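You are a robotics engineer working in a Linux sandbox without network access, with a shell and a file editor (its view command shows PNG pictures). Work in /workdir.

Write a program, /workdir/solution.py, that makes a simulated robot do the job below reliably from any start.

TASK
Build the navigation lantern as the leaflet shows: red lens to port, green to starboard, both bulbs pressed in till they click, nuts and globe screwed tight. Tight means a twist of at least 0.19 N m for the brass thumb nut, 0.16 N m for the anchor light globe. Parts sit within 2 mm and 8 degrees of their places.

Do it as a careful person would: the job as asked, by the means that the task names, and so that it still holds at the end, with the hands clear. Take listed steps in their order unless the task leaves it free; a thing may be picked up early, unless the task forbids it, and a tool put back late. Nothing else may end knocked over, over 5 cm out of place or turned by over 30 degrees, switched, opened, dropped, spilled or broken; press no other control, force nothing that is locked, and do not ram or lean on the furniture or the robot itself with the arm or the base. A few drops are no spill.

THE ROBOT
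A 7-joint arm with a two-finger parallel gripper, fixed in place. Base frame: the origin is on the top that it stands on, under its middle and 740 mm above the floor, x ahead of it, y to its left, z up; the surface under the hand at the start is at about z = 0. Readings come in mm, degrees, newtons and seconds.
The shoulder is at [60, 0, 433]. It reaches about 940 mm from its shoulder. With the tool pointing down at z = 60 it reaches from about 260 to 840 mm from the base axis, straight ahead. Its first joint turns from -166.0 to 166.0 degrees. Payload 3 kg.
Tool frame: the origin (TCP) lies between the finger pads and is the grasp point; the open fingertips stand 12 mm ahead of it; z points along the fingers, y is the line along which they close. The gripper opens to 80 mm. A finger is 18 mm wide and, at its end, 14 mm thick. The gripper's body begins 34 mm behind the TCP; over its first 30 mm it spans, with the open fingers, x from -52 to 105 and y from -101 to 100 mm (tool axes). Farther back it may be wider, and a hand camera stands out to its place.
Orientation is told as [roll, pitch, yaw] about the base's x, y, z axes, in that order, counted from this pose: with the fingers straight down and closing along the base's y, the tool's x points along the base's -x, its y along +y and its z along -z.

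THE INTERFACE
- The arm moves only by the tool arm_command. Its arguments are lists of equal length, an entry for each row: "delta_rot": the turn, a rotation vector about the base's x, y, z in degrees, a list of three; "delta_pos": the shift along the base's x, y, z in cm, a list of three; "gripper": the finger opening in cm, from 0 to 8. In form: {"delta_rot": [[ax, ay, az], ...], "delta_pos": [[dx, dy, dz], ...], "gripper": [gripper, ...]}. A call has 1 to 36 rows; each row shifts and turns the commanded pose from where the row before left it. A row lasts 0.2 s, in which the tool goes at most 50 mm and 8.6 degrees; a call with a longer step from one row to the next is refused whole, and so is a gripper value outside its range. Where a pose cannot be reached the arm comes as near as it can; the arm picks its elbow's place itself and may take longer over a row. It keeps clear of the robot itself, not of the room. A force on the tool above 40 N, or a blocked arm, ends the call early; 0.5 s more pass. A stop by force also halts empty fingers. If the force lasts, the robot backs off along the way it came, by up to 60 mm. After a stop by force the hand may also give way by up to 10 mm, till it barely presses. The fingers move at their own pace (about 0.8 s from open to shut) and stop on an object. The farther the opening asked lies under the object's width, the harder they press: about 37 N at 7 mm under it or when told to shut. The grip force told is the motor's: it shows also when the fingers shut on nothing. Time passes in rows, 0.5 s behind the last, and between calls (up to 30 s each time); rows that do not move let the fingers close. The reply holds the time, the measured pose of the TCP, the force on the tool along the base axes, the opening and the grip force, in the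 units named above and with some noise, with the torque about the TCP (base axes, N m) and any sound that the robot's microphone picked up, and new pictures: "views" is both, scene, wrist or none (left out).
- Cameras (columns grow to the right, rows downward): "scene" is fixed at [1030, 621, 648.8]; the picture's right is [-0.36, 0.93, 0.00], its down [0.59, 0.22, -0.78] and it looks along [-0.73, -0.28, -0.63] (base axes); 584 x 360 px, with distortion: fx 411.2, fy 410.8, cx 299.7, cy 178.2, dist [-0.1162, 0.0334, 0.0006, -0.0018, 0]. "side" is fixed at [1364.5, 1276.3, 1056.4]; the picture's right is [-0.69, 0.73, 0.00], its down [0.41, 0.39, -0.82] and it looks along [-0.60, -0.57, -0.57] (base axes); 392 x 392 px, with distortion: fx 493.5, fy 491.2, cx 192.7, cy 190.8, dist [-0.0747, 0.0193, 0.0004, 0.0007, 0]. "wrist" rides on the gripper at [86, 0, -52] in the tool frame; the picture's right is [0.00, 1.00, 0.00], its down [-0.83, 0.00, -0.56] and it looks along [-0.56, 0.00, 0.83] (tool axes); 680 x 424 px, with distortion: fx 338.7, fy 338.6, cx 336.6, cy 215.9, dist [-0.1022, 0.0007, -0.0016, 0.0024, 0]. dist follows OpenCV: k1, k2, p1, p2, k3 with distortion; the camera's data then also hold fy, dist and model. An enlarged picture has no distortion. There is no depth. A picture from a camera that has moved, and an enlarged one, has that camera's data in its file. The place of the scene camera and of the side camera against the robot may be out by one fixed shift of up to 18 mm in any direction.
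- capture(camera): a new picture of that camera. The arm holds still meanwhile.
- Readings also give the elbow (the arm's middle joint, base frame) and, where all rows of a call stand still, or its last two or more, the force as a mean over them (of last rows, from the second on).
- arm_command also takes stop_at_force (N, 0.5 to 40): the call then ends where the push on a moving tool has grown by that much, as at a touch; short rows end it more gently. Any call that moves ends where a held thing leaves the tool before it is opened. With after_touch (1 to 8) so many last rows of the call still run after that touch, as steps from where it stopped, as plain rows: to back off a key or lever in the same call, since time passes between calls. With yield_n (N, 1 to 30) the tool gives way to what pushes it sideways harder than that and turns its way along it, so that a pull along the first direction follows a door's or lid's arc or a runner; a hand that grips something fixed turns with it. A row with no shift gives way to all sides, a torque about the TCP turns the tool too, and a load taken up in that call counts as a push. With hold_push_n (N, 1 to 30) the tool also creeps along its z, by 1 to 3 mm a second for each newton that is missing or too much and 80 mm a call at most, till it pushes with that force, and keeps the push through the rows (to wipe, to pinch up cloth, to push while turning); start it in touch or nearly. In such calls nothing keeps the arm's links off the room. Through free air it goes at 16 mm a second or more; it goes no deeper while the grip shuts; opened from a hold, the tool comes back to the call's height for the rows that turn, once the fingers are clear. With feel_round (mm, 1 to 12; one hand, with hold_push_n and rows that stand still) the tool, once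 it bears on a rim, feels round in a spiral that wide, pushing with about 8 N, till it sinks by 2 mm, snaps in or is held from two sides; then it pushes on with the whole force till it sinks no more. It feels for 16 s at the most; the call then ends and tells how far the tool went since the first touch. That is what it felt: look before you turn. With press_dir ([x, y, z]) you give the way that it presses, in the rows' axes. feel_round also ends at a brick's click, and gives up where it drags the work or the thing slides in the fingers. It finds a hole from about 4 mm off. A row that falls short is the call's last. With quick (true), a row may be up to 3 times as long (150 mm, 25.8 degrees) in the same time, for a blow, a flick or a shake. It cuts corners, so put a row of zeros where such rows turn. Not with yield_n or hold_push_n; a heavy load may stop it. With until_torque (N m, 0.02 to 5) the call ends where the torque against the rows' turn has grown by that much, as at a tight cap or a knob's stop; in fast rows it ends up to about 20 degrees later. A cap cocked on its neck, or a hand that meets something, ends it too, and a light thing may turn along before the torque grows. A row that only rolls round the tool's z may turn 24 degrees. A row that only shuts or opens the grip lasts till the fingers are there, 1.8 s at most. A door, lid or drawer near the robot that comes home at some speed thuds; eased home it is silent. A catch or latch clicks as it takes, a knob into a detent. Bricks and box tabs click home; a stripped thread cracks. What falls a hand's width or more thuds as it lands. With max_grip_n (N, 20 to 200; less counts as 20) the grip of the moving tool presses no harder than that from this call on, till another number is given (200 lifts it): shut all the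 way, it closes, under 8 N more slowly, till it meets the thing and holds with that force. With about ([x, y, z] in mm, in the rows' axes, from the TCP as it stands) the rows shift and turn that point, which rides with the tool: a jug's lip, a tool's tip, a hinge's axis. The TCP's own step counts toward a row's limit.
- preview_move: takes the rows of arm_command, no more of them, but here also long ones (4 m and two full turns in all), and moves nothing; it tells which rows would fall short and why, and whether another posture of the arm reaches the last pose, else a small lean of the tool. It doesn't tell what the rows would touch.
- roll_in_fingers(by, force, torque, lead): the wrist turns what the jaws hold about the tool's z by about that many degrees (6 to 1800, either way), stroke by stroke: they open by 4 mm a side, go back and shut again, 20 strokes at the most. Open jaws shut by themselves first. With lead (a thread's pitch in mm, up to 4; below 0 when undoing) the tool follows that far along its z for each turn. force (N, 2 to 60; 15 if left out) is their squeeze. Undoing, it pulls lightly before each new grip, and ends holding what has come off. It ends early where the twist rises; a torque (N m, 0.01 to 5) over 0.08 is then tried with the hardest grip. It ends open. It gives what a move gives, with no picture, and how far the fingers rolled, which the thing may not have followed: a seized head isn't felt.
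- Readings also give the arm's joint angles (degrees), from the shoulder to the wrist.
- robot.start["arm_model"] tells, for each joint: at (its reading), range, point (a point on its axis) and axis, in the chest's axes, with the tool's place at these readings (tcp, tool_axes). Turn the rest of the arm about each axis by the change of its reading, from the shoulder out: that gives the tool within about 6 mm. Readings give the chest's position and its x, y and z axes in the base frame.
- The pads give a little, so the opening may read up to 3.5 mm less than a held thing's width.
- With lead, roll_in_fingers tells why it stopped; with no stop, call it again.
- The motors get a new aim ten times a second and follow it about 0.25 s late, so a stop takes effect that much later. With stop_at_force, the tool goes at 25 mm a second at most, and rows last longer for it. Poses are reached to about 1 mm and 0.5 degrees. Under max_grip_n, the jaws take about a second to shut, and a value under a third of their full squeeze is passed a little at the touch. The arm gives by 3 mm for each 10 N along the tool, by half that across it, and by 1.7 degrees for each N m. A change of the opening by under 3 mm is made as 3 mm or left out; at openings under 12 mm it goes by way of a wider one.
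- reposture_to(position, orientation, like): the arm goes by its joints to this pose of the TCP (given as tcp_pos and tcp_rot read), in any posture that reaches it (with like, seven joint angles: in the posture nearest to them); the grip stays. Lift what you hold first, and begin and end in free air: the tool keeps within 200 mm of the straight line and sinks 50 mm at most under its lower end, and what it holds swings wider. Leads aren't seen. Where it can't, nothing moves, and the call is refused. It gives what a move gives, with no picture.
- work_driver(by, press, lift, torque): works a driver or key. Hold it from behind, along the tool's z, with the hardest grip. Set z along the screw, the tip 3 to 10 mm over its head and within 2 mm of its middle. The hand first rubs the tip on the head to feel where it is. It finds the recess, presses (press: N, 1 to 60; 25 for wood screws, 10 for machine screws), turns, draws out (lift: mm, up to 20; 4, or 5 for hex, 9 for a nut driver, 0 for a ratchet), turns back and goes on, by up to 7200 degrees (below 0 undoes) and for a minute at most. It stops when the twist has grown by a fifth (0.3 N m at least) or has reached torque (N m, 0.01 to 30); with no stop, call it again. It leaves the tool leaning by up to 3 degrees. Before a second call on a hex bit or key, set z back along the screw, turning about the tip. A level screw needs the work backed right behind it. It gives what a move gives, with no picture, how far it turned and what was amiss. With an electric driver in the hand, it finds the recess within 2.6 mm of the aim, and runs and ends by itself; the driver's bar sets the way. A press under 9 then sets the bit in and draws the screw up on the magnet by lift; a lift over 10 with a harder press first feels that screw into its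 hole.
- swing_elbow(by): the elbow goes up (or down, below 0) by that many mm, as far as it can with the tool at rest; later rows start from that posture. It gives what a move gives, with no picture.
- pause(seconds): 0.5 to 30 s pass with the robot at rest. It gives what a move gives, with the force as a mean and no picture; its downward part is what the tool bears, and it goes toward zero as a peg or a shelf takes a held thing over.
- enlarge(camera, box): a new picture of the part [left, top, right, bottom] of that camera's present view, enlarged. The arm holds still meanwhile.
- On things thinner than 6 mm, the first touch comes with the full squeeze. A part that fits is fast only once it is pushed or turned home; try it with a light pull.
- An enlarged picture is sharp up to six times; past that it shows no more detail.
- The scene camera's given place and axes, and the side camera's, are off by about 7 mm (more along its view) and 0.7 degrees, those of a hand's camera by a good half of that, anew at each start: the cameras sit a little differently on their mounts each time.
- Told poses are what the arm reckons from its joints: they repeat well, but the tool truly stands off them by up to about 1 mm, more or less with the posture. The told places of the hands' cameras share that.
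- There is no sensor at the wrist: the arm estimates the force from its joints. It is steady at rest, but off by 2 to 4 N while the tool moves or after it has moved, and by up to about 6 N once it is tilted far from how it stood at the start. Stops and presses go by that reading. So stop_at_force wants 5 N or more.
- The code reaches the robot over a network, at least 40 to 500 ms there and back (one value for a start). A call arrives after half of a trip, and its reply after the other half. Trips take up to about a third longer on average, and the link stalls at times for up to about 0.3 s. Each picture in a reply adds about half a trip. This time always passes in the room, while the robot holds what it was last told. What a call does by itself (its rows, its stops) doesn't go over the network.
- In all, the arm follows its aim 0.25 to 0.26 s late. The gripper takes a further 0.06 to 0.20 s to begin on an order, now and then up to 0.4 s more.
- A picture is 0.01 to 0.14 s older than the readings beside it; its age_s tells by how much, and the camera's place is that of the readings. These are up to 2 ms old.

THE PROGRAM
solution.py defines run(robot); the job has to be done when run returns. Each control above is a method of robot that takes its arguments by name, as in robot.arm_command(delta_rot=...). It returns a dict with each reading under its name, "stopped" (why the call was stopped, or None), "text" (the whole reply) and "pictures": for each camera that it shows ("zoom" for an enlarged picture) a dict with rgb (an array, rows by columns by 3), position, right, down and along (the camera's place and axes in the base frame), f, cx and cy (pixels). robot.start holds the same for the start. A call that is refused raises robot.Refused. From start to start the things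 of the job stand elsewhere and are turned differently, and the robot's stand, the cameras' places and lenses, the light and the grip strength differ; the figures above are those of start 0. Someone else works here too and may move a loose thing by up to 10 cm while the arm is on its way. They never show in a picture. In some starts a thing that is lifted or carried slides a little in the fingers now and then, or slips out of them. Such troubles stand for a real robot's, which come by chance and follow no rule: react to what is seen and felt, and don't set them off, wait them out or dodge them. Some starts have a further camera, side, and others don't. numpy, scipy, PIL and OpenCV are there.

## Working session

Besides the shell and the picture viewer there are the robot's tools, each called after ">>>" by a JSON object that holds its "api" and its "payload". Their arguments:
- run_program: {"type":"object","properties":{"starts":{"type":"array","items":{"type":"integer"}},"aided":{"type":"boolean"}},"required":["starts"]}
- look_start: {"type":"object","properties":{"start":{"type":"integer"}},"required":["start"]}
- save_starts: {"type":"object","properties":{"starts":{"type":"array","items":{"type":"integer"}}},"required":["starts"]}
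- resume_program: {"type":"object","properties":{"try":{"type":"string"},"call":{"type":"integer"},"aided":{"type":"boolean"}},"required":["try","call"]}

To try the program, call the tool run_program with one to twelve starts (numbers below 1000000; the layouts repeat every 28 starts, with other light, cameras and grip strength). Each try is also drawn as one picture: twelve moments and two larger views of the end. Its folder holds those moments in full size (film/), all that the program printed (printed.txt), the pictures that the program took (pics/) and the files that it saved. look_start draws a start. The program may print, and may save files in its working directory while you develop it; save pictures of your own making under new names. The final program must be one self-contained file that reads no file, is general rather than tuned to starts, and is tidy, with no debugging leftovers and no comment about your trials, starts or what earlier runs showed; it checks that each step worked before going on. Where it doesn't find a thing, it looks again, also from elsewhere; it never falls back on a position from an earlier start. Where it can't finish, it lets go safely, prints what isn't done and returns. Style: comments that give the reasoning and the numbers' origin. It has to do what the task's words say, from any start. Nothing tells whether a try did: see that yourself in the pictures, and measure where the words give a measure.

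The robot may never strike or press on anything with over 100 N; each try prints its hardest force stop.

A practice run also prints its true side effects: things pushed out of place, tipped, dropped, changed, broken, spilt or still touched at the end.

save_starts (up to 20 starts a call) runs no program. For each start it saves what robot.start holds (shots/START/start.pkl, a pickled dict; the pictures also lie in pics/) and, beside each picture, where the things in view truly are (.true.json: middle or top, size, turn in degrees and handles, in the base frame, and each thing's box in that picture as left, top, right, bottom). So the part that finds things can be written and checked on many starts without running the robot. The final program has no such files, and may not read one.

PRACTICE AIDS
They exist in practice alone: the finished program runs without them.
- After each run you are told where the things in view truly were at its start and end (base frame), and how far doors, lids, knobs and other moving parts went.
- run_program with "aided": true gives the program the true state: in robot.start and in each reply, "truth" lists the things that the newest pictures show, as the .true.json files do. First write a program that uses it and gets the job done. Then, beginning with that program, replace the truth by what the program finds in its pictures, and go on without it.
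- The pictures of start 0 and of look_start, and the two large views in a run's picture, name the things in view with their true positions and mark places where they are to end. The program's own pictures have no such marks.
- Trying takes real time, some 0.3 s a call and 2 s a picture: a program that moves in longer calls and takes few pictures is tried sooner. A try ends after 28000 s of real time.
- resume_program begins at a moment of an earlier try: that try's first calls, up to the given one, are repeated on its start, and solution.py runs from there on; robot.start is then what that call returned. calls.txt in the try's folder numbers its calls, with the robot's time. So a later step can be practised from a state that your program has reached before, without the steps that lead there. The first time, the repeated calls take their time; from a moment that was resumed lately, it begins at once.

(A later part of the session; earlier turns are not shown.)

View /workdir/tmp/m.png

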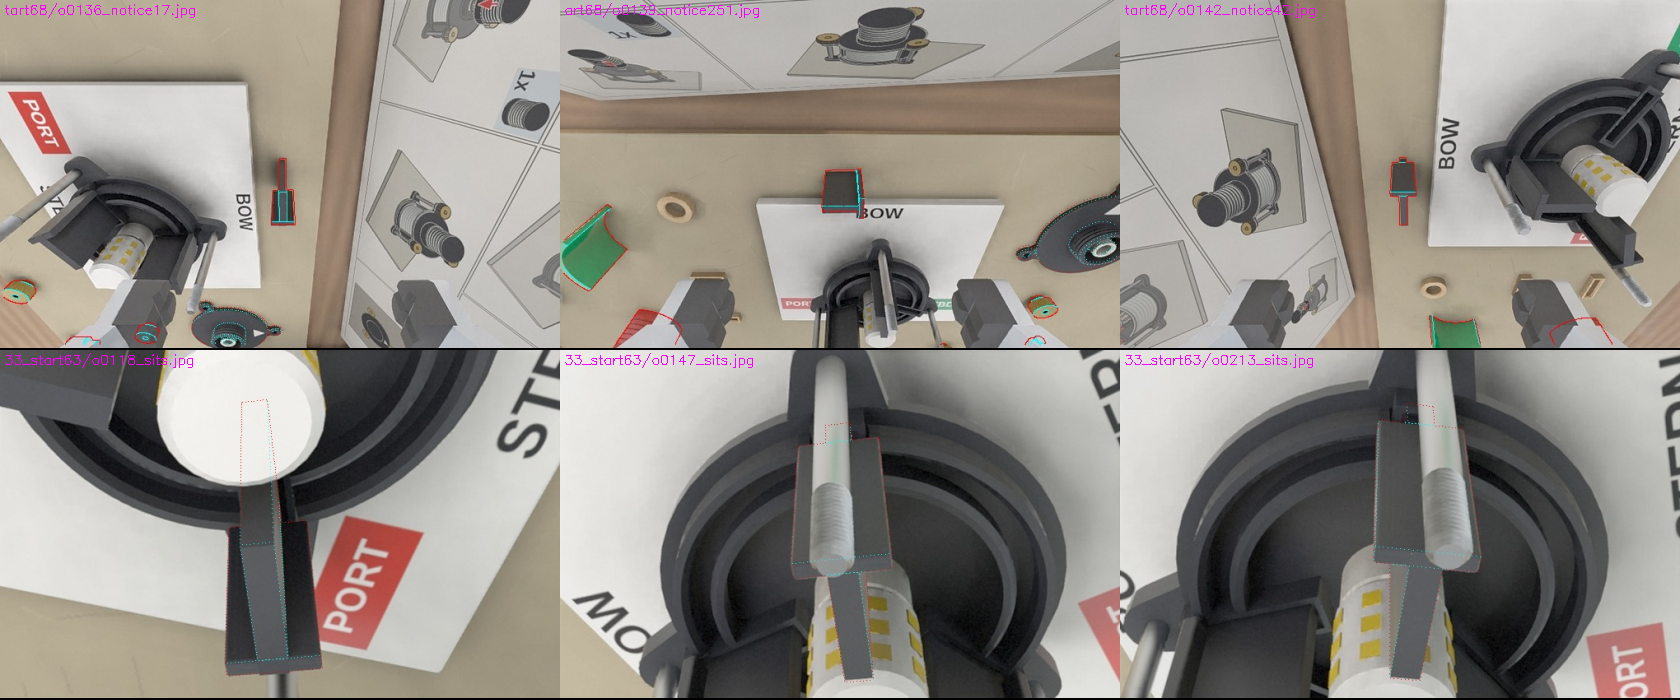

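```bash
cd /workdir; ls; wc -l src/*; cat src/60_bench.py
```

```text
build.py
pics
runs
shots
solution.py
src
src_bak6
src_bak7
src_bak8
src_bak9
start0
tmp
trc
   152 src/10_geom.py
   207 src/20_fit.py
   102 src/30_shapes.py
   111 src/35_kinds.py
   199 src/38_see.py
   156 src/40_arm.py
   363 src/50_plan.py
   369 src/60_bench.py
   315 src/70_hand.py
   266 src/80_job.py
     8 src/90_run.py
    31 src/dev_log.py
  2279 total
# ---------------------------------------------------------------------------------------------
# Getting about and looking
# ---------------------------------------------------------------------------------------------

class Part:
    """A part of the kit at pose T, with the scan that showed it and how sharply."""

    def __init__(self, kind, T, scan=None, sharp=0.0):
        self.kind, self.T, self.scan, self.sharp = kind, T, scan, sharp

    def middle(self):
        return carry(self.T, self.kind.shape.middle)


def about(point, v):
    """The small motion v with its turn about this point."""
    return pose(point) @ twist(v) @ pose(-np.asarray(point))


def around(point, radius):
    return point + radius * np.vstack([np.eye(3), -np.eye(3)])


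# From CLOSE a picture shows the 10 cm round a part that it may have been moved by; from WIDE, half
# of the board. The SWEEP's places (foot's frame) cover the board and the table round it.
CLOSE, WIDE = 190, 320
SWEEP = [(-40, 280), (-30, -270), (-170, 90), (110, 0), (-170, -110), (-250, 320), (-250, -320),
         (100, 340), (100, -340)]


class Bench:
    """What is known of the table, with the means to move over it and to look at it."""

    def __init__(self, robot):
        self.robot, self.arm = robot, Arm(robot)
        self.chain = self.arm.chain
        self.wide = View(robot.start["pictures"]["wrist"])
        self.on_tool = inv(self.arm.tool) @ self.wide.told
        self.mount = pose()  # how the hand's camera truly sits, against its told place
        self.foot = self.leaflet = self.khaki = self.lost = None
        self.loose, self.mounted = [], []
        self.failed = []  # tool poses in which a part could not be taken

    def lantern(self):
        """The foot and all that is on it by now, as shapes with their poses."""
        return ([(s, self.foot) for s in (FOOT, SOCKET, POSTS, PEDESTAL)]
                + [(p.kind.shape, p.T) for p in self.mounted])

    def furniture(self):
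        return [(BASKET, self.foot), (STAND, pose()), self.leaflet]

    def ground(self, without=(), more=()):
        things = [(s, self.foot) for s in (BOARD_BLOCK, PLATE_BLOCK, HOLDERS)]
        things += [(p.kind.shape, p.T) for p in self.loose if p not in without]
        return Ground(self.foot, [carry(T, s.triangles)
                                  for s, T in [*things, *self.lantern(), *self.furniture(), *more]])

    def travel(self, T, q, ground, load=None):
        """Goes to pose T in posture q over all that is on the table, with a load's points."""
        arm = self.arm
        # In rows the arm picks its own posture, so the way across is checked again after them.
        for _ in range(9):
            way = find_way(self.chain, ground, [arm.aim, T], [arm.joints, q], arm.width, load)
            if way and len(way[0]) == 1:
                if arm.jump(way[2][0], way[1]) and arm.along(way[2]):
                    return
                break
            # With no way from here, the arm's own choice of posture may yet take the hand higher;
            # once over the lantern, it also makes for the middle of its reach.
            out = (arm.aim[:3, 3] - self.chain.points[0]) * (1, 1, 0)
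            aside = unit(out) * np.clip(500 - np.linalg.norm(out), -20, 20) * (arm.aim[2, 3] > 200)
            if not (arm.along(way[0] if way else [arm.aim, shifted(arm.aim, 30 * Z + aside)])
                    or arm.short):
                break
        raise Trouble(f"stopped on the way: {arm.stopped or 'none is free'}")

    def look(self, points=None):
        """An enlarged picture from the hand, of all that it sees or round these points."""
        box = np.r_[0, 0, self.wide.size]
        if points is not None:
            uv = self.wide.pixels(carry(inv(self.arm.tool @ self.on_tool @ self.mount), points))
            half = self.wide.size / 2 * np.clip((np.ptp(uv, axis=0) / self.wide.size).max(), 0.2, 1)
            middle = np.clip((uv.min(0) + uv.max(0)) / 2, half, self.wide.size - half)
            box = np.r_[middle - half, middle + half]
        self.arm.note(self.robot.pause(seconds=0.5))
        reply = self.robot.enlarge(camera="wrist", box=box.round().astype(int).tolist())
        return self.seen(reply["pictures"]["zoom"])

    def seen(self, picture):
        """The view in a picture from the hand, placed by the tool's reading at rest.

        The picture's own axes are finer than that reading, but its place is a millimetre off it.
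        """
        view = View(picture, self.arm.width)
        view.tool = pose(self.arm.tool[:3, 3], (view.told @ inv(self.on_tool))[:3, :3])
        view.told = view.tool @ self.on_tool
        view.camera = view.told @ self.mount
        return view

    def look_at(self, target, distance, ground, leans=(0, 15, 34), unlike=(), radius=None,
                side=(0, 0, 0)):
        """Aims the camera at the target, from a given side or from the handiest new one."""
        camera = self.on_tool @ self.mount
        turns = [turn(Z, yaw) @ FINGERS_DOWN @ turn(Y, lean) @ turn(X, roll)
                 for yaw in range(0, 360, 15) for lean in leans for roll in (0, -20, 20)]
        T = np.array([pose(target - R @ carry(camera, [0, 0, distance]), R) for R in turns])
        cost, q = rate(self.chain, ground, raised(T, -20), 80)
        q, room = self.chain.solve(T, q)
        eyes = (T @ camera)[:, :3, 3]
        sight = target + unit(eyes - target)[:, None] * np.arange(45, distance, 5)[:, None]
        cost += 6 * (ground.height(sight, 14) > sight[..., 2]).any(1)
        cost += np.abs(q - self.arm.joints).max(1) / 60 + np.where(room > 2, 0, np.inf)
        cost -= 15 * unit(eyes - target) @ side
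        for view in unlike:
            cost += 5 * np.maximum(0, T[:, :3, 1] @ view.tool[:3, 1])
        if cost.min() == np.inf:
            if distance > 600:
                raise Trouble("no place from which to look there")
            return self.look_at(target, distance + 70, ground, (0, 15, 34), unlike, radius, side)
        self.travel(T[cost.argmin()], q[cost.argmin()], ground)
        self.open_wide()
        return self.look(radius and around(target, radius))

    def open_wide(self):
        if self.arm.opening < 80:
            self.arm.grip(80)

    def hand_in(self, view):
        """The fingers as something that hides what lies behind them."""
        return fingers(view.width), view.tool

    def sighting(self, view, shape, place, blockers=()):
        """A shape at pose place(x) in a view, behind the fingers and these shapes."""
        back = inv(view.camera)
        return Sighting(view, shape, lambda x: back @ place(x),
                        [(s, back @ T) for s, T in [self.hand_in(view), *blockers]])

    def fit(self, views, shape, T, spread, reach, blockers=(), prior=None):
        """A shape's pose near T in these views, and the share of its outline that they bear out.

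        spread is in the base's axes. The pose is as the first view has it: in another posture
        the arm errs otherwise, by about a millimetre.
        """
        middle = carry(T, shape.middle)
        sightings = [self.sighting(v, shape, lambda x, i=i: shifted(
            about(middle, x[:6]) @ T, x[3 + 3 * i:6 + 3 * i] * (i > 0)), blockers)
            for i, v in enumerate(views)]
        x = settle(sightings, np.r_[spread, np.ones(3 * len(views) - 3)], reach,
                   prior=prior and (lambda x: prior(about(middle, x[:6]) @ T)))
        seen = sum(s.seen for s in sightings)
        return about(middle, x[:6]) @ T, sum(s.support * s.seen for s in sightings) / max(seen, 60)

    # ----- The things that stay where they are -----

    def calibrate(self, views, reach, pads=False):
        """Finds the foot and the camera's true seat on the hand together, from several sides.

        The far plate alone can't tell a shift of the camera from a turn; the near pads settle it.
        """
        foot = self.foot

        def place(x, k):
            there = shifted(foot @ twist(x[6:12]), x[12 + 3 * k:15 + 3 * k])
            return views[k].camera @ inv(views[k].told @ twist(x[:6])) @ there

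        sightings = [self.sighting(v, shape, lambda x, k=k: place(x, k), self.lantern())
                     for k, v in enumerate(views) for shape in (PLATE, LABELS)]
        faces = [(PAD_FACES, inv(self.on_tool @ self.mount))]
        sightings += [Sighting(v, PADS, lambda x: inv(self.on_tool @ twist(x[:6])), faces, 1, 80)
                      for v in views if pads]
        # The camera is off by about 4 mm and 0.4 degrees, the foot stands flat on the table, and
        # the arm errs by some tenths of a millimetre from view to view.
        spread = np.r_[5, 5, 5, 0.6, 0.6, 0.6, 20, 20, 0.7, 0.001, 0.001, 5, [0.3] * 3 * len(views)]
        x = settle(sightings, spread, reach, np.r_[untwist(self.mount), 0 * spread[6:]],
                   lambda x: np.array([(foot @ twist(x[6:12]))[2, 3] / 0.5]))
        self.mount, self.foot = twist(x[:6]), foot @ twist(x[6:12])
        for v in views:
            v.camera = v.told @ self.mount
        return np.average([s.support for s in sightings], weights=[s.seen + 1 for s in sightings])

    def foot_in(self, view, blockers=()):
        """The foot's pose as this view has it: aiming by that takes the arm's own error out."""
        sightings = [self.sighting(view, shape, lambda x: self.foot @ twist(x),
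                                   [*self.lantern(), *blockers]) for shape in (PLATE, LABELS)]
        return self.foot @ twist(settle(sightings, [1, 1, 0.7, 0.1, 0.1, 0.2], 2.5))

    def first_look(self):
        """Finds the foot from above all that stands on the table; gives the view."""
        arm, views = self.arm, []
        pictures = list(self.robot.start["pictures"].values())
        for tries in range(5):
            score, self.foot = max((find_foot(View(p)) for p in pictures), key=lambda f: f[0])
            # The foot itself scores 0.7 and more; anything else stays under 0.6.
            if score < 0.65:
                # Perhaps the arm hides it: look at the table a side at a time.
                bearing = heading(arm.tool[:3, 3]) + 50 * (-1) ** tries * (tries + 1)
                self.foot = pose(turn(Z, bearing) @ [480, 0, 0])
            ceiling = Ground(self.foot, [carry(self.foot, Shape(
                block(-520, 480, -720, 720, 0, LEAFLET_TOP + 5)).triangles)])
            views.append(self.look_at(carry(self.foot, [60, 0, 20]), 500, ceiling, (15, 34), views))
            score, foot = find_foot(views[-1])
            if score > 0.65:
                self.foot = foot
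                if self.calibrate(views[-1:], 14) > 0.6:
                    return views[-1]
            pictures = list(self.robot.capture(camera="scene")["pictures"].values())
        raise Trouble("the lantern's foot is nowhere to be seen")

    def orient(self):
        """Measures the foot, the camera's seat and the leaflet, and lists the loose parts."""
        views = [self.first_look()]

        def unsurveyed():
            # The leaflet stands just off the board's bow edge, up to 60 mm to either side.
            self.leaflet = leaflet_room(60), self.foot @ pose([BOARD[1] + 14, 0, 0])
            return self.ground(more=[(Shape(block(*BOARD, 0, TALLEST)), self.foot)])

        for leans, distance in (((34,), 260), ((0,), 220), ((0,), 220), ((0,), 220)):
            views.append(self.look_at(carry(self.foot, [0, 0, 30]), distance, unsurveyed(), leans,
                                      views[1:]))
            self.calibrate(views, 10)
        if self.calibrate(views[1:], 4, pads=True) < 0.7:
            raise Trouble("the pictures of the foot don't agree")
        views[0].camera = views[0].told @ self.mount
        for x, y in SWEEP[:2]:
            views.append(self.look_at(carry(self.foot, [x, y, 20]), WIDE, unsurveyed(), (15, 34)))
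        self.find_leaflet(views)
        for view in views[:0:-1]:
            self.notice(view)

    def find_leaflet(self, views):
        fits = []
        for side in (-45, -15, 15, 45):
            guess = self.foot @ pose([BOARD[1] + 30, side, 0])
            sightings = [self.sighting(v, LEAFLET, lambda x: guess @ twist(x), self.lantern())
                         for v in views]
            x = settle(sightings, [8, 20, 0.3, 0.05, 0.05, 3], 20)
            fits.append((np.average([s.support for s in sightings],
                                    weights=[s.seen + 1 for s in sightings]), guess @ twist(x)))
        support, T = max(fits, key=lambda f: f[0])
        if support > 0.8:
            self.leaflet = leaflet_room(3), T

    # ----- The loose parts -----

    def lay(self, kind, T, views, blockers):
        """Fits a part that rests on the table. Only on uneven ground can it lean."""
        spin = 0.01 if kind.turned and abs(T[2, 2]) > 0.9 else 8
        back, eye, middle = inv(self.foot), views[0].camera[:3, 3], carry(T, kind.shape.middle)
        sunk = level_at(*carry(back, middle)[:2]) - carry(back @ T, kind.shape.corners)[:, 2].min()
        flat = shifted(T, (middle - eye) * sunk / (middle - eye)[2])
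        best = self.fit(views, kind.shape, flat, [4, 4, 0.3, 0.05, 0.05, spin], 5, blockers)
        cloud = carry(back @ best[0], kind.cloud)
        if best[1] < 0.85 and (np.ptp(level_at(*cloud.T[:2])) or (clearances(cloud) < 4).sum() > 1):
            leaning = self.fit(views, kind.shape, best[0], [5, 5, 5, 10, 10, spin], 8, blockers,
                               lambda U: clearances(carry(back @ U, kind.cloud)).min(keepdims=True))
            if leaning[1] > best[1] + 0.1:
                return leaning[0], leaning[1] - 0.05
        return best

    def identify(self, scan, patch, former):
        """The part that a patch shows, or None. former are the parts that were thereabouts."""
        guesses = scan.guesses(patch)
        usual = {g.kind: g for g in guesses[::-1] if not g.kind.is_odd(g.T)}
        # Tried are the best guesses, each kind in its usual rest, and what was there before.
        tries = [(g.kind, g.T) for i, g in enumerate(guesses)
                 if g.gain > 0.5 * guesses[0].gain and (i < 4 or usual.get(g.kind) is g)]
        tries += [(p.kind, p.T) for p in former for g in guesses[:1]
                  if np.linalg.norm(p.middle() - carry(g.T, g.kind.shape.middle)) < 15]
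        blockers = self.lantern() + [(p.kind.shape, p.T) for p in self.loose]
        blockers += [(s, raised(self.foot, -1)) for s in (PLATE_BLOCK, HOLDERS)]
        best = {}
        for kind, guess in tries:
            T, support = self.lay(kind, guess, [scan.view], blockers)
            match = scan.match(kind, T, 0, scan.evidence(kind, scan.left))
            score = support + match.purity + match.gain / max(guesses[0].gain, 1) / 2
            # One view can mistake a standing part for a lying one; two can't.
            for earlier in [p.scan for p in former if p.scan
                            and np.linalg.norm(p.middle() - carry(T, kind.shape.middle)) < 50][:1]:
                then = earlier.match(kind, T, 3)
                if then.purity > 0.4 and then.seen > 0.3:
                    both = self.lay(kind, T, [scan.view, earlier.view], blockers)
                    if both[1] > max(0.7, support - 0.15):
                        T, score = both[0], score + (both[1] + then.purity - 1) / 2
            score -= 0.2 * kind.is_odd(T)  # an odd rest needs better evidence
            if support > 0.65 and match.purity > 0.45:
                # Inner edges tell which way up a part is, but kinds differ in how well they show.
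                inside = self.sighting(scan.view, kind.shape, lambda x: T, blockers).inside()
                if score + 0.6 * inside > best.get(kind, [0])[0]:
                    part = Part(kind, kind.levelled(T), scan, scan.sharpness(match))
                    best[kind] = score + 0.6 * inside, score, part
        part = max(best.values(), key=lambda b: b[1])[2] if best else None
        # A lens's outline is the same either way up: it is taken to be as it was last known.
        for known in former:
            if (part and part.kind is known.kind in LENSES and part.T[:3, 2] @ known.T[:3, 2] < -0.5
                    and np.linalg.norm(part.middle() - known.middle()) < 30):
                part.T = part.T @ TOP_FOR_BOTTOM
        return part

    def tell_top(self, lens):
        """Looks at a lens's outer face, if that is up or level, to tell which end is its top."""
        face = lens.T[:3, 0]
        if face[2] > -0.5:
            view = self.look_at(carry(lens.T, [40, 0, 22]), 150, self.ground(), (-15, 0, 15, 34),
                                radius=35, side=face)
            T, support = self.lay(lens.kind, lens.T, [view], self.lantern())
            hiding = [self.hand_in(view), *self.lantern(), *self.furniture()]
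            hiding += [(p.kind.shape, p.T) for p in self.loose if p is not lens]
            bottom, top = ribs_at_ends(view, T, hiding)
            if support > 0.65 and bottom > 1.5 * top:
                lens.T = lens.T @ TOP_FOR_BOTTOM

    def notice(self, view, afresh=None, hiding=()):
        """Brings the list of loose parts up to date with a view; gives those found anew in it."""
        scan = Scan(view, self.foot, [self.hand_in(view), *self.lantern(), *self.furniture(),
                                      *hiding], self.khaki)
        self.khaki, doubted, found = scan.khaki, {}, []
        for part in self.loose[:]:
            match = scan.match(part.kind, part.T, 4)
            if match.seen > 0.5 and (part is afresh or match.purity < 0.4
                                     or scan.sharpness(match) > 1.3 * part.sharp):
                self.loose.remove(part)
                doubted[part] = match.purity
            else:
                scan.explain(part.kind, part.T)
        for patch in scan.patches():
            part = self.identify(scan, patch, doubted)
            if part:
                found.append(part)
                self.loose.append(part)
                scan.explain(part.kind, part.T)
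            else:
                scan.left &= ~patch
        # What still shows its colour, though no shape fitted it, stays on the list as it was.
        self.loose += [part for part, purity in doubted.items() if purity > 0.4 and all(
            np.linalg.norm(part.middle() - p.middle()) > 30 for p in found)]
        return found

    def find(self, kind):
        """A loose part of this kind, seen just now from close by; last, one that gave trouble."""
        def effort(part):
            failures = sum(np.linalg.norm(part.middle() - T[:3, 3]) < 30 for T in self.failed)
            return np.linalg.norm(part.middle() - self.arm.tool[:3, 3]) + 500 * failures

        visits = []
        for _ in range(18):
            # Where it was seen, where it was lost, what could be mistaken for it, and all over:
            # for each place, the distance to look from and the looks it gets in a round.
            parts = sorted(self.loose, key=effort)
            places = [(p.middle(), CLOSE, 3, p) for p in parts if p.kind is kind]
            places += [(self.lost, WIDE, 2, None)] * (self.lost is not None)
            places += [(p.middle(), CLOSE, 1, p) for p in parts if p.kind is not kind
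                       and p.kind.colours[0] == kind.colours[0] and p.sharp < 1]
            places += [(carry(self.foot, [x, y, 20]), WIDE, 1, None) for x, y in SWEEP]
            earlier = [[view for there, far, view in visits
                        if far == distance and np.linalg.norm(there - place) < 30]
                       for place, distance, _, _ in places]
            k = np.argmin([len(views) // place[2] for views, place in zip(earlier, places)])
            place, distance, _, part = places[k]
            view = self.look_at(place, distance, self.ground(), unlike=earlier[k],
                                radius=part and 100)
            visits.append((place, distance, view))
            self.lost = place if part and part.kind is kind else self.lost
            found = [p for p in self.notice(view, part) if p.kind is kind and p.sharp > 0.9
                     and np.linalg.norm(p.middle() - place) < 120]
            if part and found:
                self.lost = None
                return min(found, key=lambda p: np.linalg.norm(p.middle() - place))
        raise Trouble(f"no {kind.name} is to be seen")
```

```bash
cd /workdir; cat src/80_job.py; cat tmp/q10.py; cat tmp/rp.py; cat tmp/st.py
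```

```text
# ---------------------------------------------------------------------------------------------
# The leaflet's steps
# ---------------------------------------------------------------------------------------------

NUT_PITCH, GLOBE_PITCH = 1.0, 3.0
# The task asks for 0.19 and 0.16 N m; the torque reading wavers by about 0.06 N m.
NUT_TWIST, GLOBE_TWIST = 0.25, 0.35
# The seventh joint turns from -209 to 119 degrees: a stroke uses most of that.
WRIST_MIDDLE, STROKE = -45.0, 280.0


def any_way_round(T):
    return [T @ pose(R=turn(Z, a)) for a in range(0, 360, 15)]


class Job(Hand):
    """Seats are given in the foot's frame. fresh is the part let go of in the present step."""

    def __init__(self, robot):
        super().__init__(robot)
        self.fresh = self.regrip = None

    def attempt(self, action, *arguments):
        """Does something, and after a trouble clears up and begins it again."""
        self.fresh = None
        for tries in range(10):
            try:
                if tries:
                    self.recover()
                action(*arguments)
                return True
            # A view that shows nothing of a shape leaves a fit without numbers.
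            except (Trouble, self.robot.Refused, np.linalg.LinAlgError) as trouble:
                print("Trouble:", trouble)
        return False

    def leave(self, plan):
        """Lets go of a part that is in its seat, and counts it to the lantern."""
        self.fresh, grasp = Part(self.held.kind, plan.target), inv(self.held.T)
        self.regrip = plan._replace(reach=grasp, grasp=grasp, touch=False, pick_q=plan.put_q,
                                    opening=release_for(self.held_width))
        self.mounted.append(self.fresh)
        self.let_go()
        self.rise(45)

    def over(self, point, unlike):
        """Goes 30 mm above a point on the lantern, turned away from some poses.

        Gives the pose in which the fingers point straight down at it.
        """
        T = np.array(any_way_round(pose(carry(self.foot, point), FINGERS_DOWN)))
        q, room = self.chain.solve(T)
        cost = abs(q - self.arm.joints).max(1) + 100 * np.maximum(0, 5 - room)
        for U in unlike:
            cost += 400 * (T[:, :3, 0] @ U[:3, 0] > 0)
        self.travel(*above(self.chain, T[cost.argmin()], q[cost.argmin()], 30), self.ground())
        self.open_wide()
        return T[cost.argmin()]

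    def measure(self, name, point, fit):
        """What fit() finds from over a point of the lantern, from a side where it shows well.

        Also gives how the hand is turned there, with the fingers straight down.
        """
        sides = []
        for _ in range(3):
            sides.append(self.over(point, sides))
            support, found = fit()
            if support > 0.6:
                return found, sides[-1][:3, :3]
        if self.fresh:
            self.mounted.remove(self.fresh)
            self.fresh, self.lost = None, self.fresh.middle()
        raise Trouble(f"the {name} is not to be seen in its place")

    def pose_of(self, part):
        """Looks at a part on the lantern; gives its true pose, and how the hand is turned."""
        shape = part.kind.shape
        bottom = shape.middle * (1, 1, 0)
        others = [(s, T) for s, T in self.lantern() if T is not part.T]

        def fit():
            view, fits = self.look(around(part.middle(), shape.radius + 12)), []
            for high in (0, 4, 8):
                sighting = self.sighting(view, shape, lambda x: view.nearer(
                    part.T @ about(bottom, x[:6]), shape, x[6]), others)
                x = settle([sighting], [0.5, 0.5, 8, 3, 3, 1, 1.5], 3, high * np.eye(7)[2])
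                fits.append((sighting.support * min(1, sighting.seen / 60),
                             part.T @ about(bottom, x[:6])))
            return max(fits, key=lambda f: f[0])

        top = carry(inv(self.foot) @ part.T, bottom + (shape.corners[:, 2].max() + 10) * Z)
        return self.measure(part.kind.name, top, fit)

    def slot_in(self, kind, seat, entry):
        """Sets in a part that only stands in its seat; one that stays high is set in afresh."""
        if not self.fresh:
            plan = self.fetch(kind, self.foot @ seat[None])
            self.put_in(plan, entry, 1.8)
            self.leave(plan)
        # The task allows 2 mm and 8 degrees. A screen has 3 degrees of play in its slot.
        for tries in range(3):
            T, plan = self.pose_of(self.fresh)[0], self.regrip
            if (T - self.fresh.T)[2, 3] < 1.5 + 0.3 * tries and angle(T[:3, 2], Z) < 6:
                return
            self.travel(*above(self.chain, T @ plan.reach, plan.pick_q, 45), self.ground())
            self.grasp(Part(kind, T), plan)
            self.mounted.remove(self.fresh)
            self.fresh = None
            self.rise(45)
            self.inspect()
            self.put_in(plan, entry, 1.8)
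            self.leave(plan)
        raise Trouble(f"the {kind.name} does not stay down in its place")

    def press_in(self, kind, seat):
        """Sets a bulb into its socket and presses it, harder each time, till it clicks."""
        arm = self.arm
        if not self.fresh:
            plan = self.fetch(kind, self.foot @ any_way_round(seat))
            arm.sounds.clear()
            home = self.put_in(plan, 13, 8)
            for force in (24, 30, 37):
                if "snap" in arm.sounds:
                    break
                # The arm gives by 0.3 mm to the newton: the aim has to lie that far under the seat.
                arm.line(raised(home, -0.3 * force - 3), 1, stop_at_force=force,
                         max_grip_n=force + 8)
                if not arm.stopped:
                    arm.line(raised(arm.tool, 0.3 * arm.force[2]))
                self.still_held()
            if "snap" not in arm.sounds:
                raise Trouble(f"the {kind.name} does not click")
            self.leave(plan)

    # ----- The nuts and the globe -----

    def nut_gap(self, stud):
        """How far a nut stands above where it would meet a level deck (below zero if it has
        tipped the deck), and the tool's pose for turning it.
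        """
        # From 17 mm over the deck the pads cover the knurl all the way down the stud.
        point = stud[:3, 3] + (DECK_TOP + 17) * Z

        def fit():
            foot, fits = self.foot_in(self.look()), []
            view = self.look(np.vstack([around(carry(foot @ stud, [0, 0, STUD_TOP]), 25),
                                        around(carry(foot, [0, 0, DECK_SEAT]), 45)]))

            # The unknowns: the foot's error (3), the deck's pose (6), the gap, the nut's size.
            def deck(x):
                # It tips about the lenses' edge, so its middle rises by 0.7 mm to the degree.
                rise = 0.7 * np.linalg.norm(x[6:8])
                return foot @ pose(x[:3] + (DECK_SEAT + rise) * Z) @ twist(x[3:9])

            def nut(x):
                return view.nearer(foot @ pose(x[:3] + (DECK_TOP + x[9]) * Z) @ stud, NUT, x[10])

            for gap in (0, 2.5, 5, 7.5):
                x = gap * np.eye(11)[9]
                sightings = [self.sighting(view, DECK, deck, [(NUT, nut(x))]),
                             self.sighting(view, NUT, nut)]
                x = settle(sightings, [0.3, 0.3, 0.3, 0.3, 0.3, 0.2, 1.5, 1.5, 0.4, 20, 3], 3, x)
                fits.append((sightings[1].support, (x[9], carry(foot, point + x[:3]))))
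            return max(fits, key=lambda f: f[0])

        (gap, place), R = self.measure("nut", point, fit)
        return gap, pose(place, R)

    def stroke(self, T, by, grip, **options):
        """Winds the open hand back, grips the nut, bears down by its lead, turns it and opens.

        Gives why the turn was stopped, or None.
        """
        def rolled(start, by):
            # A row that only rolls may turn 24 degrees.
            n = int(abs(by) / 23) + 1
            return [start @ pose(R=turn(Z, by * k / n)) for k in range(n + 1)]

        arm, opening = self.arm, self.arm.opening
        wind = rolled(pose(T[:3, 3], arm.aim[:3, :3]), WRIST_MIDDLE - by / 2 - arm.joints[6])
        if arm.follow(wind + wind[-1:], [opening] * len(wind) + [0], max_grip_n=grip):
            arm.follow(rolled(raised(arm.aim, -NUT_PITCH * by / 360), by), **options)
        stopped = arm.stopped
        arm.grip(opening)
        return stopped

    def turn_nut(self, T, by, grip):
        """Lowers the open fingers round a nut, and turns it by so many degrees."""
        self.arm.grip(34)
        if not self.arm.line(T, 5, stop_at_force=TOUCH):
            raise Trouble("the fingers don't get round the nut")
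        count = int(abs(by) / STROKE) + 1
        for _ in range(count):
            if self.stroke(T, by / count, grip):
                raise Trouble("the hand was stopped while it turned the nut")

    def put_nut(self, stud):
        """Puts a nut on and spins it down to half a millimetre over the deck.

        The studs stand outside the lenses that bear the deck: one nut tightened alone would tip it.
        """
        if not self.fresh:
            plan = self.fetch(THUMB_NUT, self.foot @ any_way_round(raised(stud, DECK_TOP)))
            self.put_in(plan, 11, 10, feel=True)
            self.leave(plan)
        for _ in range(6):
            gap, T = self.nut_gap(stud)
            if -0.2 < gap < 1:
                return
            # A long way is cut a little short, since the thread may catch early.
            self.turn_nut(T, (gap - 0.5 - 0.1 * max(gap, 0)) * 360 / NUT_PITCH, 20)
        raise Trouble("the nut does not run down its stud")

    def tighten_nut(self, stud):
        """Turns a nut on till the fingers slip on its knurl, then measures the twist.

        At this grip they slip at 0.3 to 0.4 N m, which is a surer limit than the torque reading.
        """
        gap, T = self.nut_gap(stud)
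        # The deck and the lenses take up about 200 degrees before the nut is tight.
        self.turn_nut(T, max(gap, 0) * 360 / NUT_PITCH + 270, 34)
        if not any("torque" in (self.stroke(T, STROKE, 34, until_torque=NUT_TWIST) or "")
                   for _ in range(4)):
            raise Trouble("the nut does not get tight")

    def put_globe(self):
        """Puts the globe on and turns it till it is down and the twist has risen twice running."""
        arm, firm = self.arm, False
        if not self.fresh:
            plan = self.fetch(ANCHOR_GLOBE, self.foot @ any_way_round(pose([0, 0, DECK_TOP])))
            self.put_in(plan, 13, 11, feel=True)
            self.leave(plan)
        for _ in range(4):
            T, R = self.pose_of(self.fresh)
            gap = (T - self.fresh.T)[2, 3]
            if firm and gap < 2.5:
                return
            arm.grip(64, max_grip_n=200)
            if not arm.line(pose(carry(T, [0, 0, 45]), R), 5, stop_at_force=TOUCH):
                raise Trouble("the fingers don't get round the globe")
            firm = all(arm.tighten(by, GLOBE_PITCH, GLOBE_TWIST)
                       for by in (360 * max(gap, 0) / GLOBE_PITCH + 360, 180))
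        raise Trouble("the globe does not get tight")

    def steps(self):
        """What the leaflet shows, in its order."""
        def lens(bearing):
            return pose([0, 0, FLOOR], turn(Z, bearing))

        places, rim = ("bow", "port", "starboard"), RIM - FLOOR
        yield "find the lantern's foot and its parts", self.orient
        yield "press the large bulb in", self.press_in, LARGE_BULB, pose([0, 0, FLOOR])
        yield "set the port screen in", self.slot_in, LIGHT_SCREEN, SLOTS[1], rim
        yield "set the starboard screen in", self.slot_in, LIGHT_SCREEN, SLOTS[2], rim
        yield "set the red lens in to port", self.slot_in, RED_LENS, lens(SECTOR / 2), rim
        yield "set the green lens in to starboard", self.slot_in, GREEN_LENS, lens(-SECTOR / 2), rim
        yield "set the stern lens in", self.slot_in, STERN_LENS, lens(180), rim
        yield "put the deck on", self.slot_in, LANTERN_DECK, pose([0, 0, DECK_SEAT]), 16
        for place, stud in zip(places, STUDS):
            yield f"put the {place} nut on", self.put_nut, stud
        for again in ("", " again, as the deck has settled"):
            for place, stud in zip(places, STUDS):
                yield f"tighten the {place} nut{again}", self.tighten_nut, stud
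        yield "press the small bulb in", self.press_in, SMALL_BULB, pose([0, 0, DECK_TOP])
        yield "screw the globe on", self.put_globe
exec(open('/workdir/tmp/st.py').read())
s=open('/workdir/src/60_bench.py').read().replace("                if rank > best.get","                print('     ',kind.name,kind.rest_of(T),round(heading(T[:3,2])),'sup %.2f pur %.2f score %.2f rank %.2f'%(support,match.purity,score,rank))\n                if rank > best.get")
exec(s); Job.identify=Bench.identify
L=loadlog('032_start16'); b=state('032_start16',10); b.loose=[p for p in b.loose if p.kind is not THUMB_NUT]
for n in (592,595,599,603,637,641,645,649):
    old=[p for p in b.loose if p.kind is THUMB_NUT]
    print(n,[(p.kind.name,p.kind.rest_of(p.T),round(heading(p.T[:3,2])),p.middle().round(1)) for p in b.notice(view_at(b,L,n),old[0] if old else None)])
# replay a logged run from state k up to call `upto` with the present source
exec(open('/workdir/tmp/st.py').read())
class End(BaseException): pass
class Replay:
    class Refused(Exception): pass
    def __init__(s,L,n,upto,start): s.L,s.n,s.upto,s.start=L,n,upto,start
    def say(s,*a): print('   #',s.n,*a)
    def __getattr__(s,name):
        def call(**kw):
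            s.n+=1
            if s.n>s.upto or s.n>=len(s.L): raise End('end')
            e=s.L[s.n]
            if e[0]!=name: raise End('diverged at %d: %s for %s'%(s.n,name,e[0]))
            if e[2] is None: raise s.Refused('logged')
            return e[2]
        return call
def replay(run,k,upto,L=None):
    L=L or loadlog(run); st=pickle.load(open(rundir(run)+'/state%02d.pkl'%k,'rb')); b=state(run,k)
    b.robot=b.arm.robot=Replay(L,st['call'],upto,st['start'])
    b.arm.note([e[2] for e in L[:st['call']+1] if e[2] and 'width' in e[2]][-1]); b.arm.aim,b.arm.opening=st['aim'],st['opening']
    steps=list(b.steps())
    try:
        for s in steps[k:]: b.attempt(*s[1:])
    except End as e: print(run,e)
    return b
exec(open('/workdir/tmp/dev.py').read()); exec(open('/workdir/tmp/truth.py').read())
class R_: pass
def rundir(run): return sorted(glob.glob('/workdir/runs/*'+run))[-1]
def state(run,k):
    st=pickle.load(open(rundir(run)+'/state%02d.pkl'%k,'rb')); r=R_(); r.start=st['start']; b=Job(r); K={k.name:k for k in KINDS}
    b.mount,b.foot,b.khaki,b.on_tool=[st[k] for k in('mount','foot','khaki','on_tool')]; b.leaflet=leaflet_room(3),st['leaf']
    b.loose,b.mounted=[[Part(K[n],T,None,s) for n,T,s in st[x]] for x in('loose','mounted')]
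    return b
def view_at(b,L,i):
    b.arm.note([e[2] for e in L[:i] if e[2] and 'width' in e[2]][-1]); return b.seen(L[i][2]['pictures']['zoom'])
def recal(run):
    b=state(run,1); L=loadlog(run); V=[view_at(b,L,i) for i,e in enumerate(L[:20]) if e[0]=='enlarge'][1:5]
    b.foot=pose(b.foot[:3,3],turn(Z,heading(b.foot[:3,0]))); b.calibrate(V,5); b.calibrate(V,4,True); return b,L,V
```

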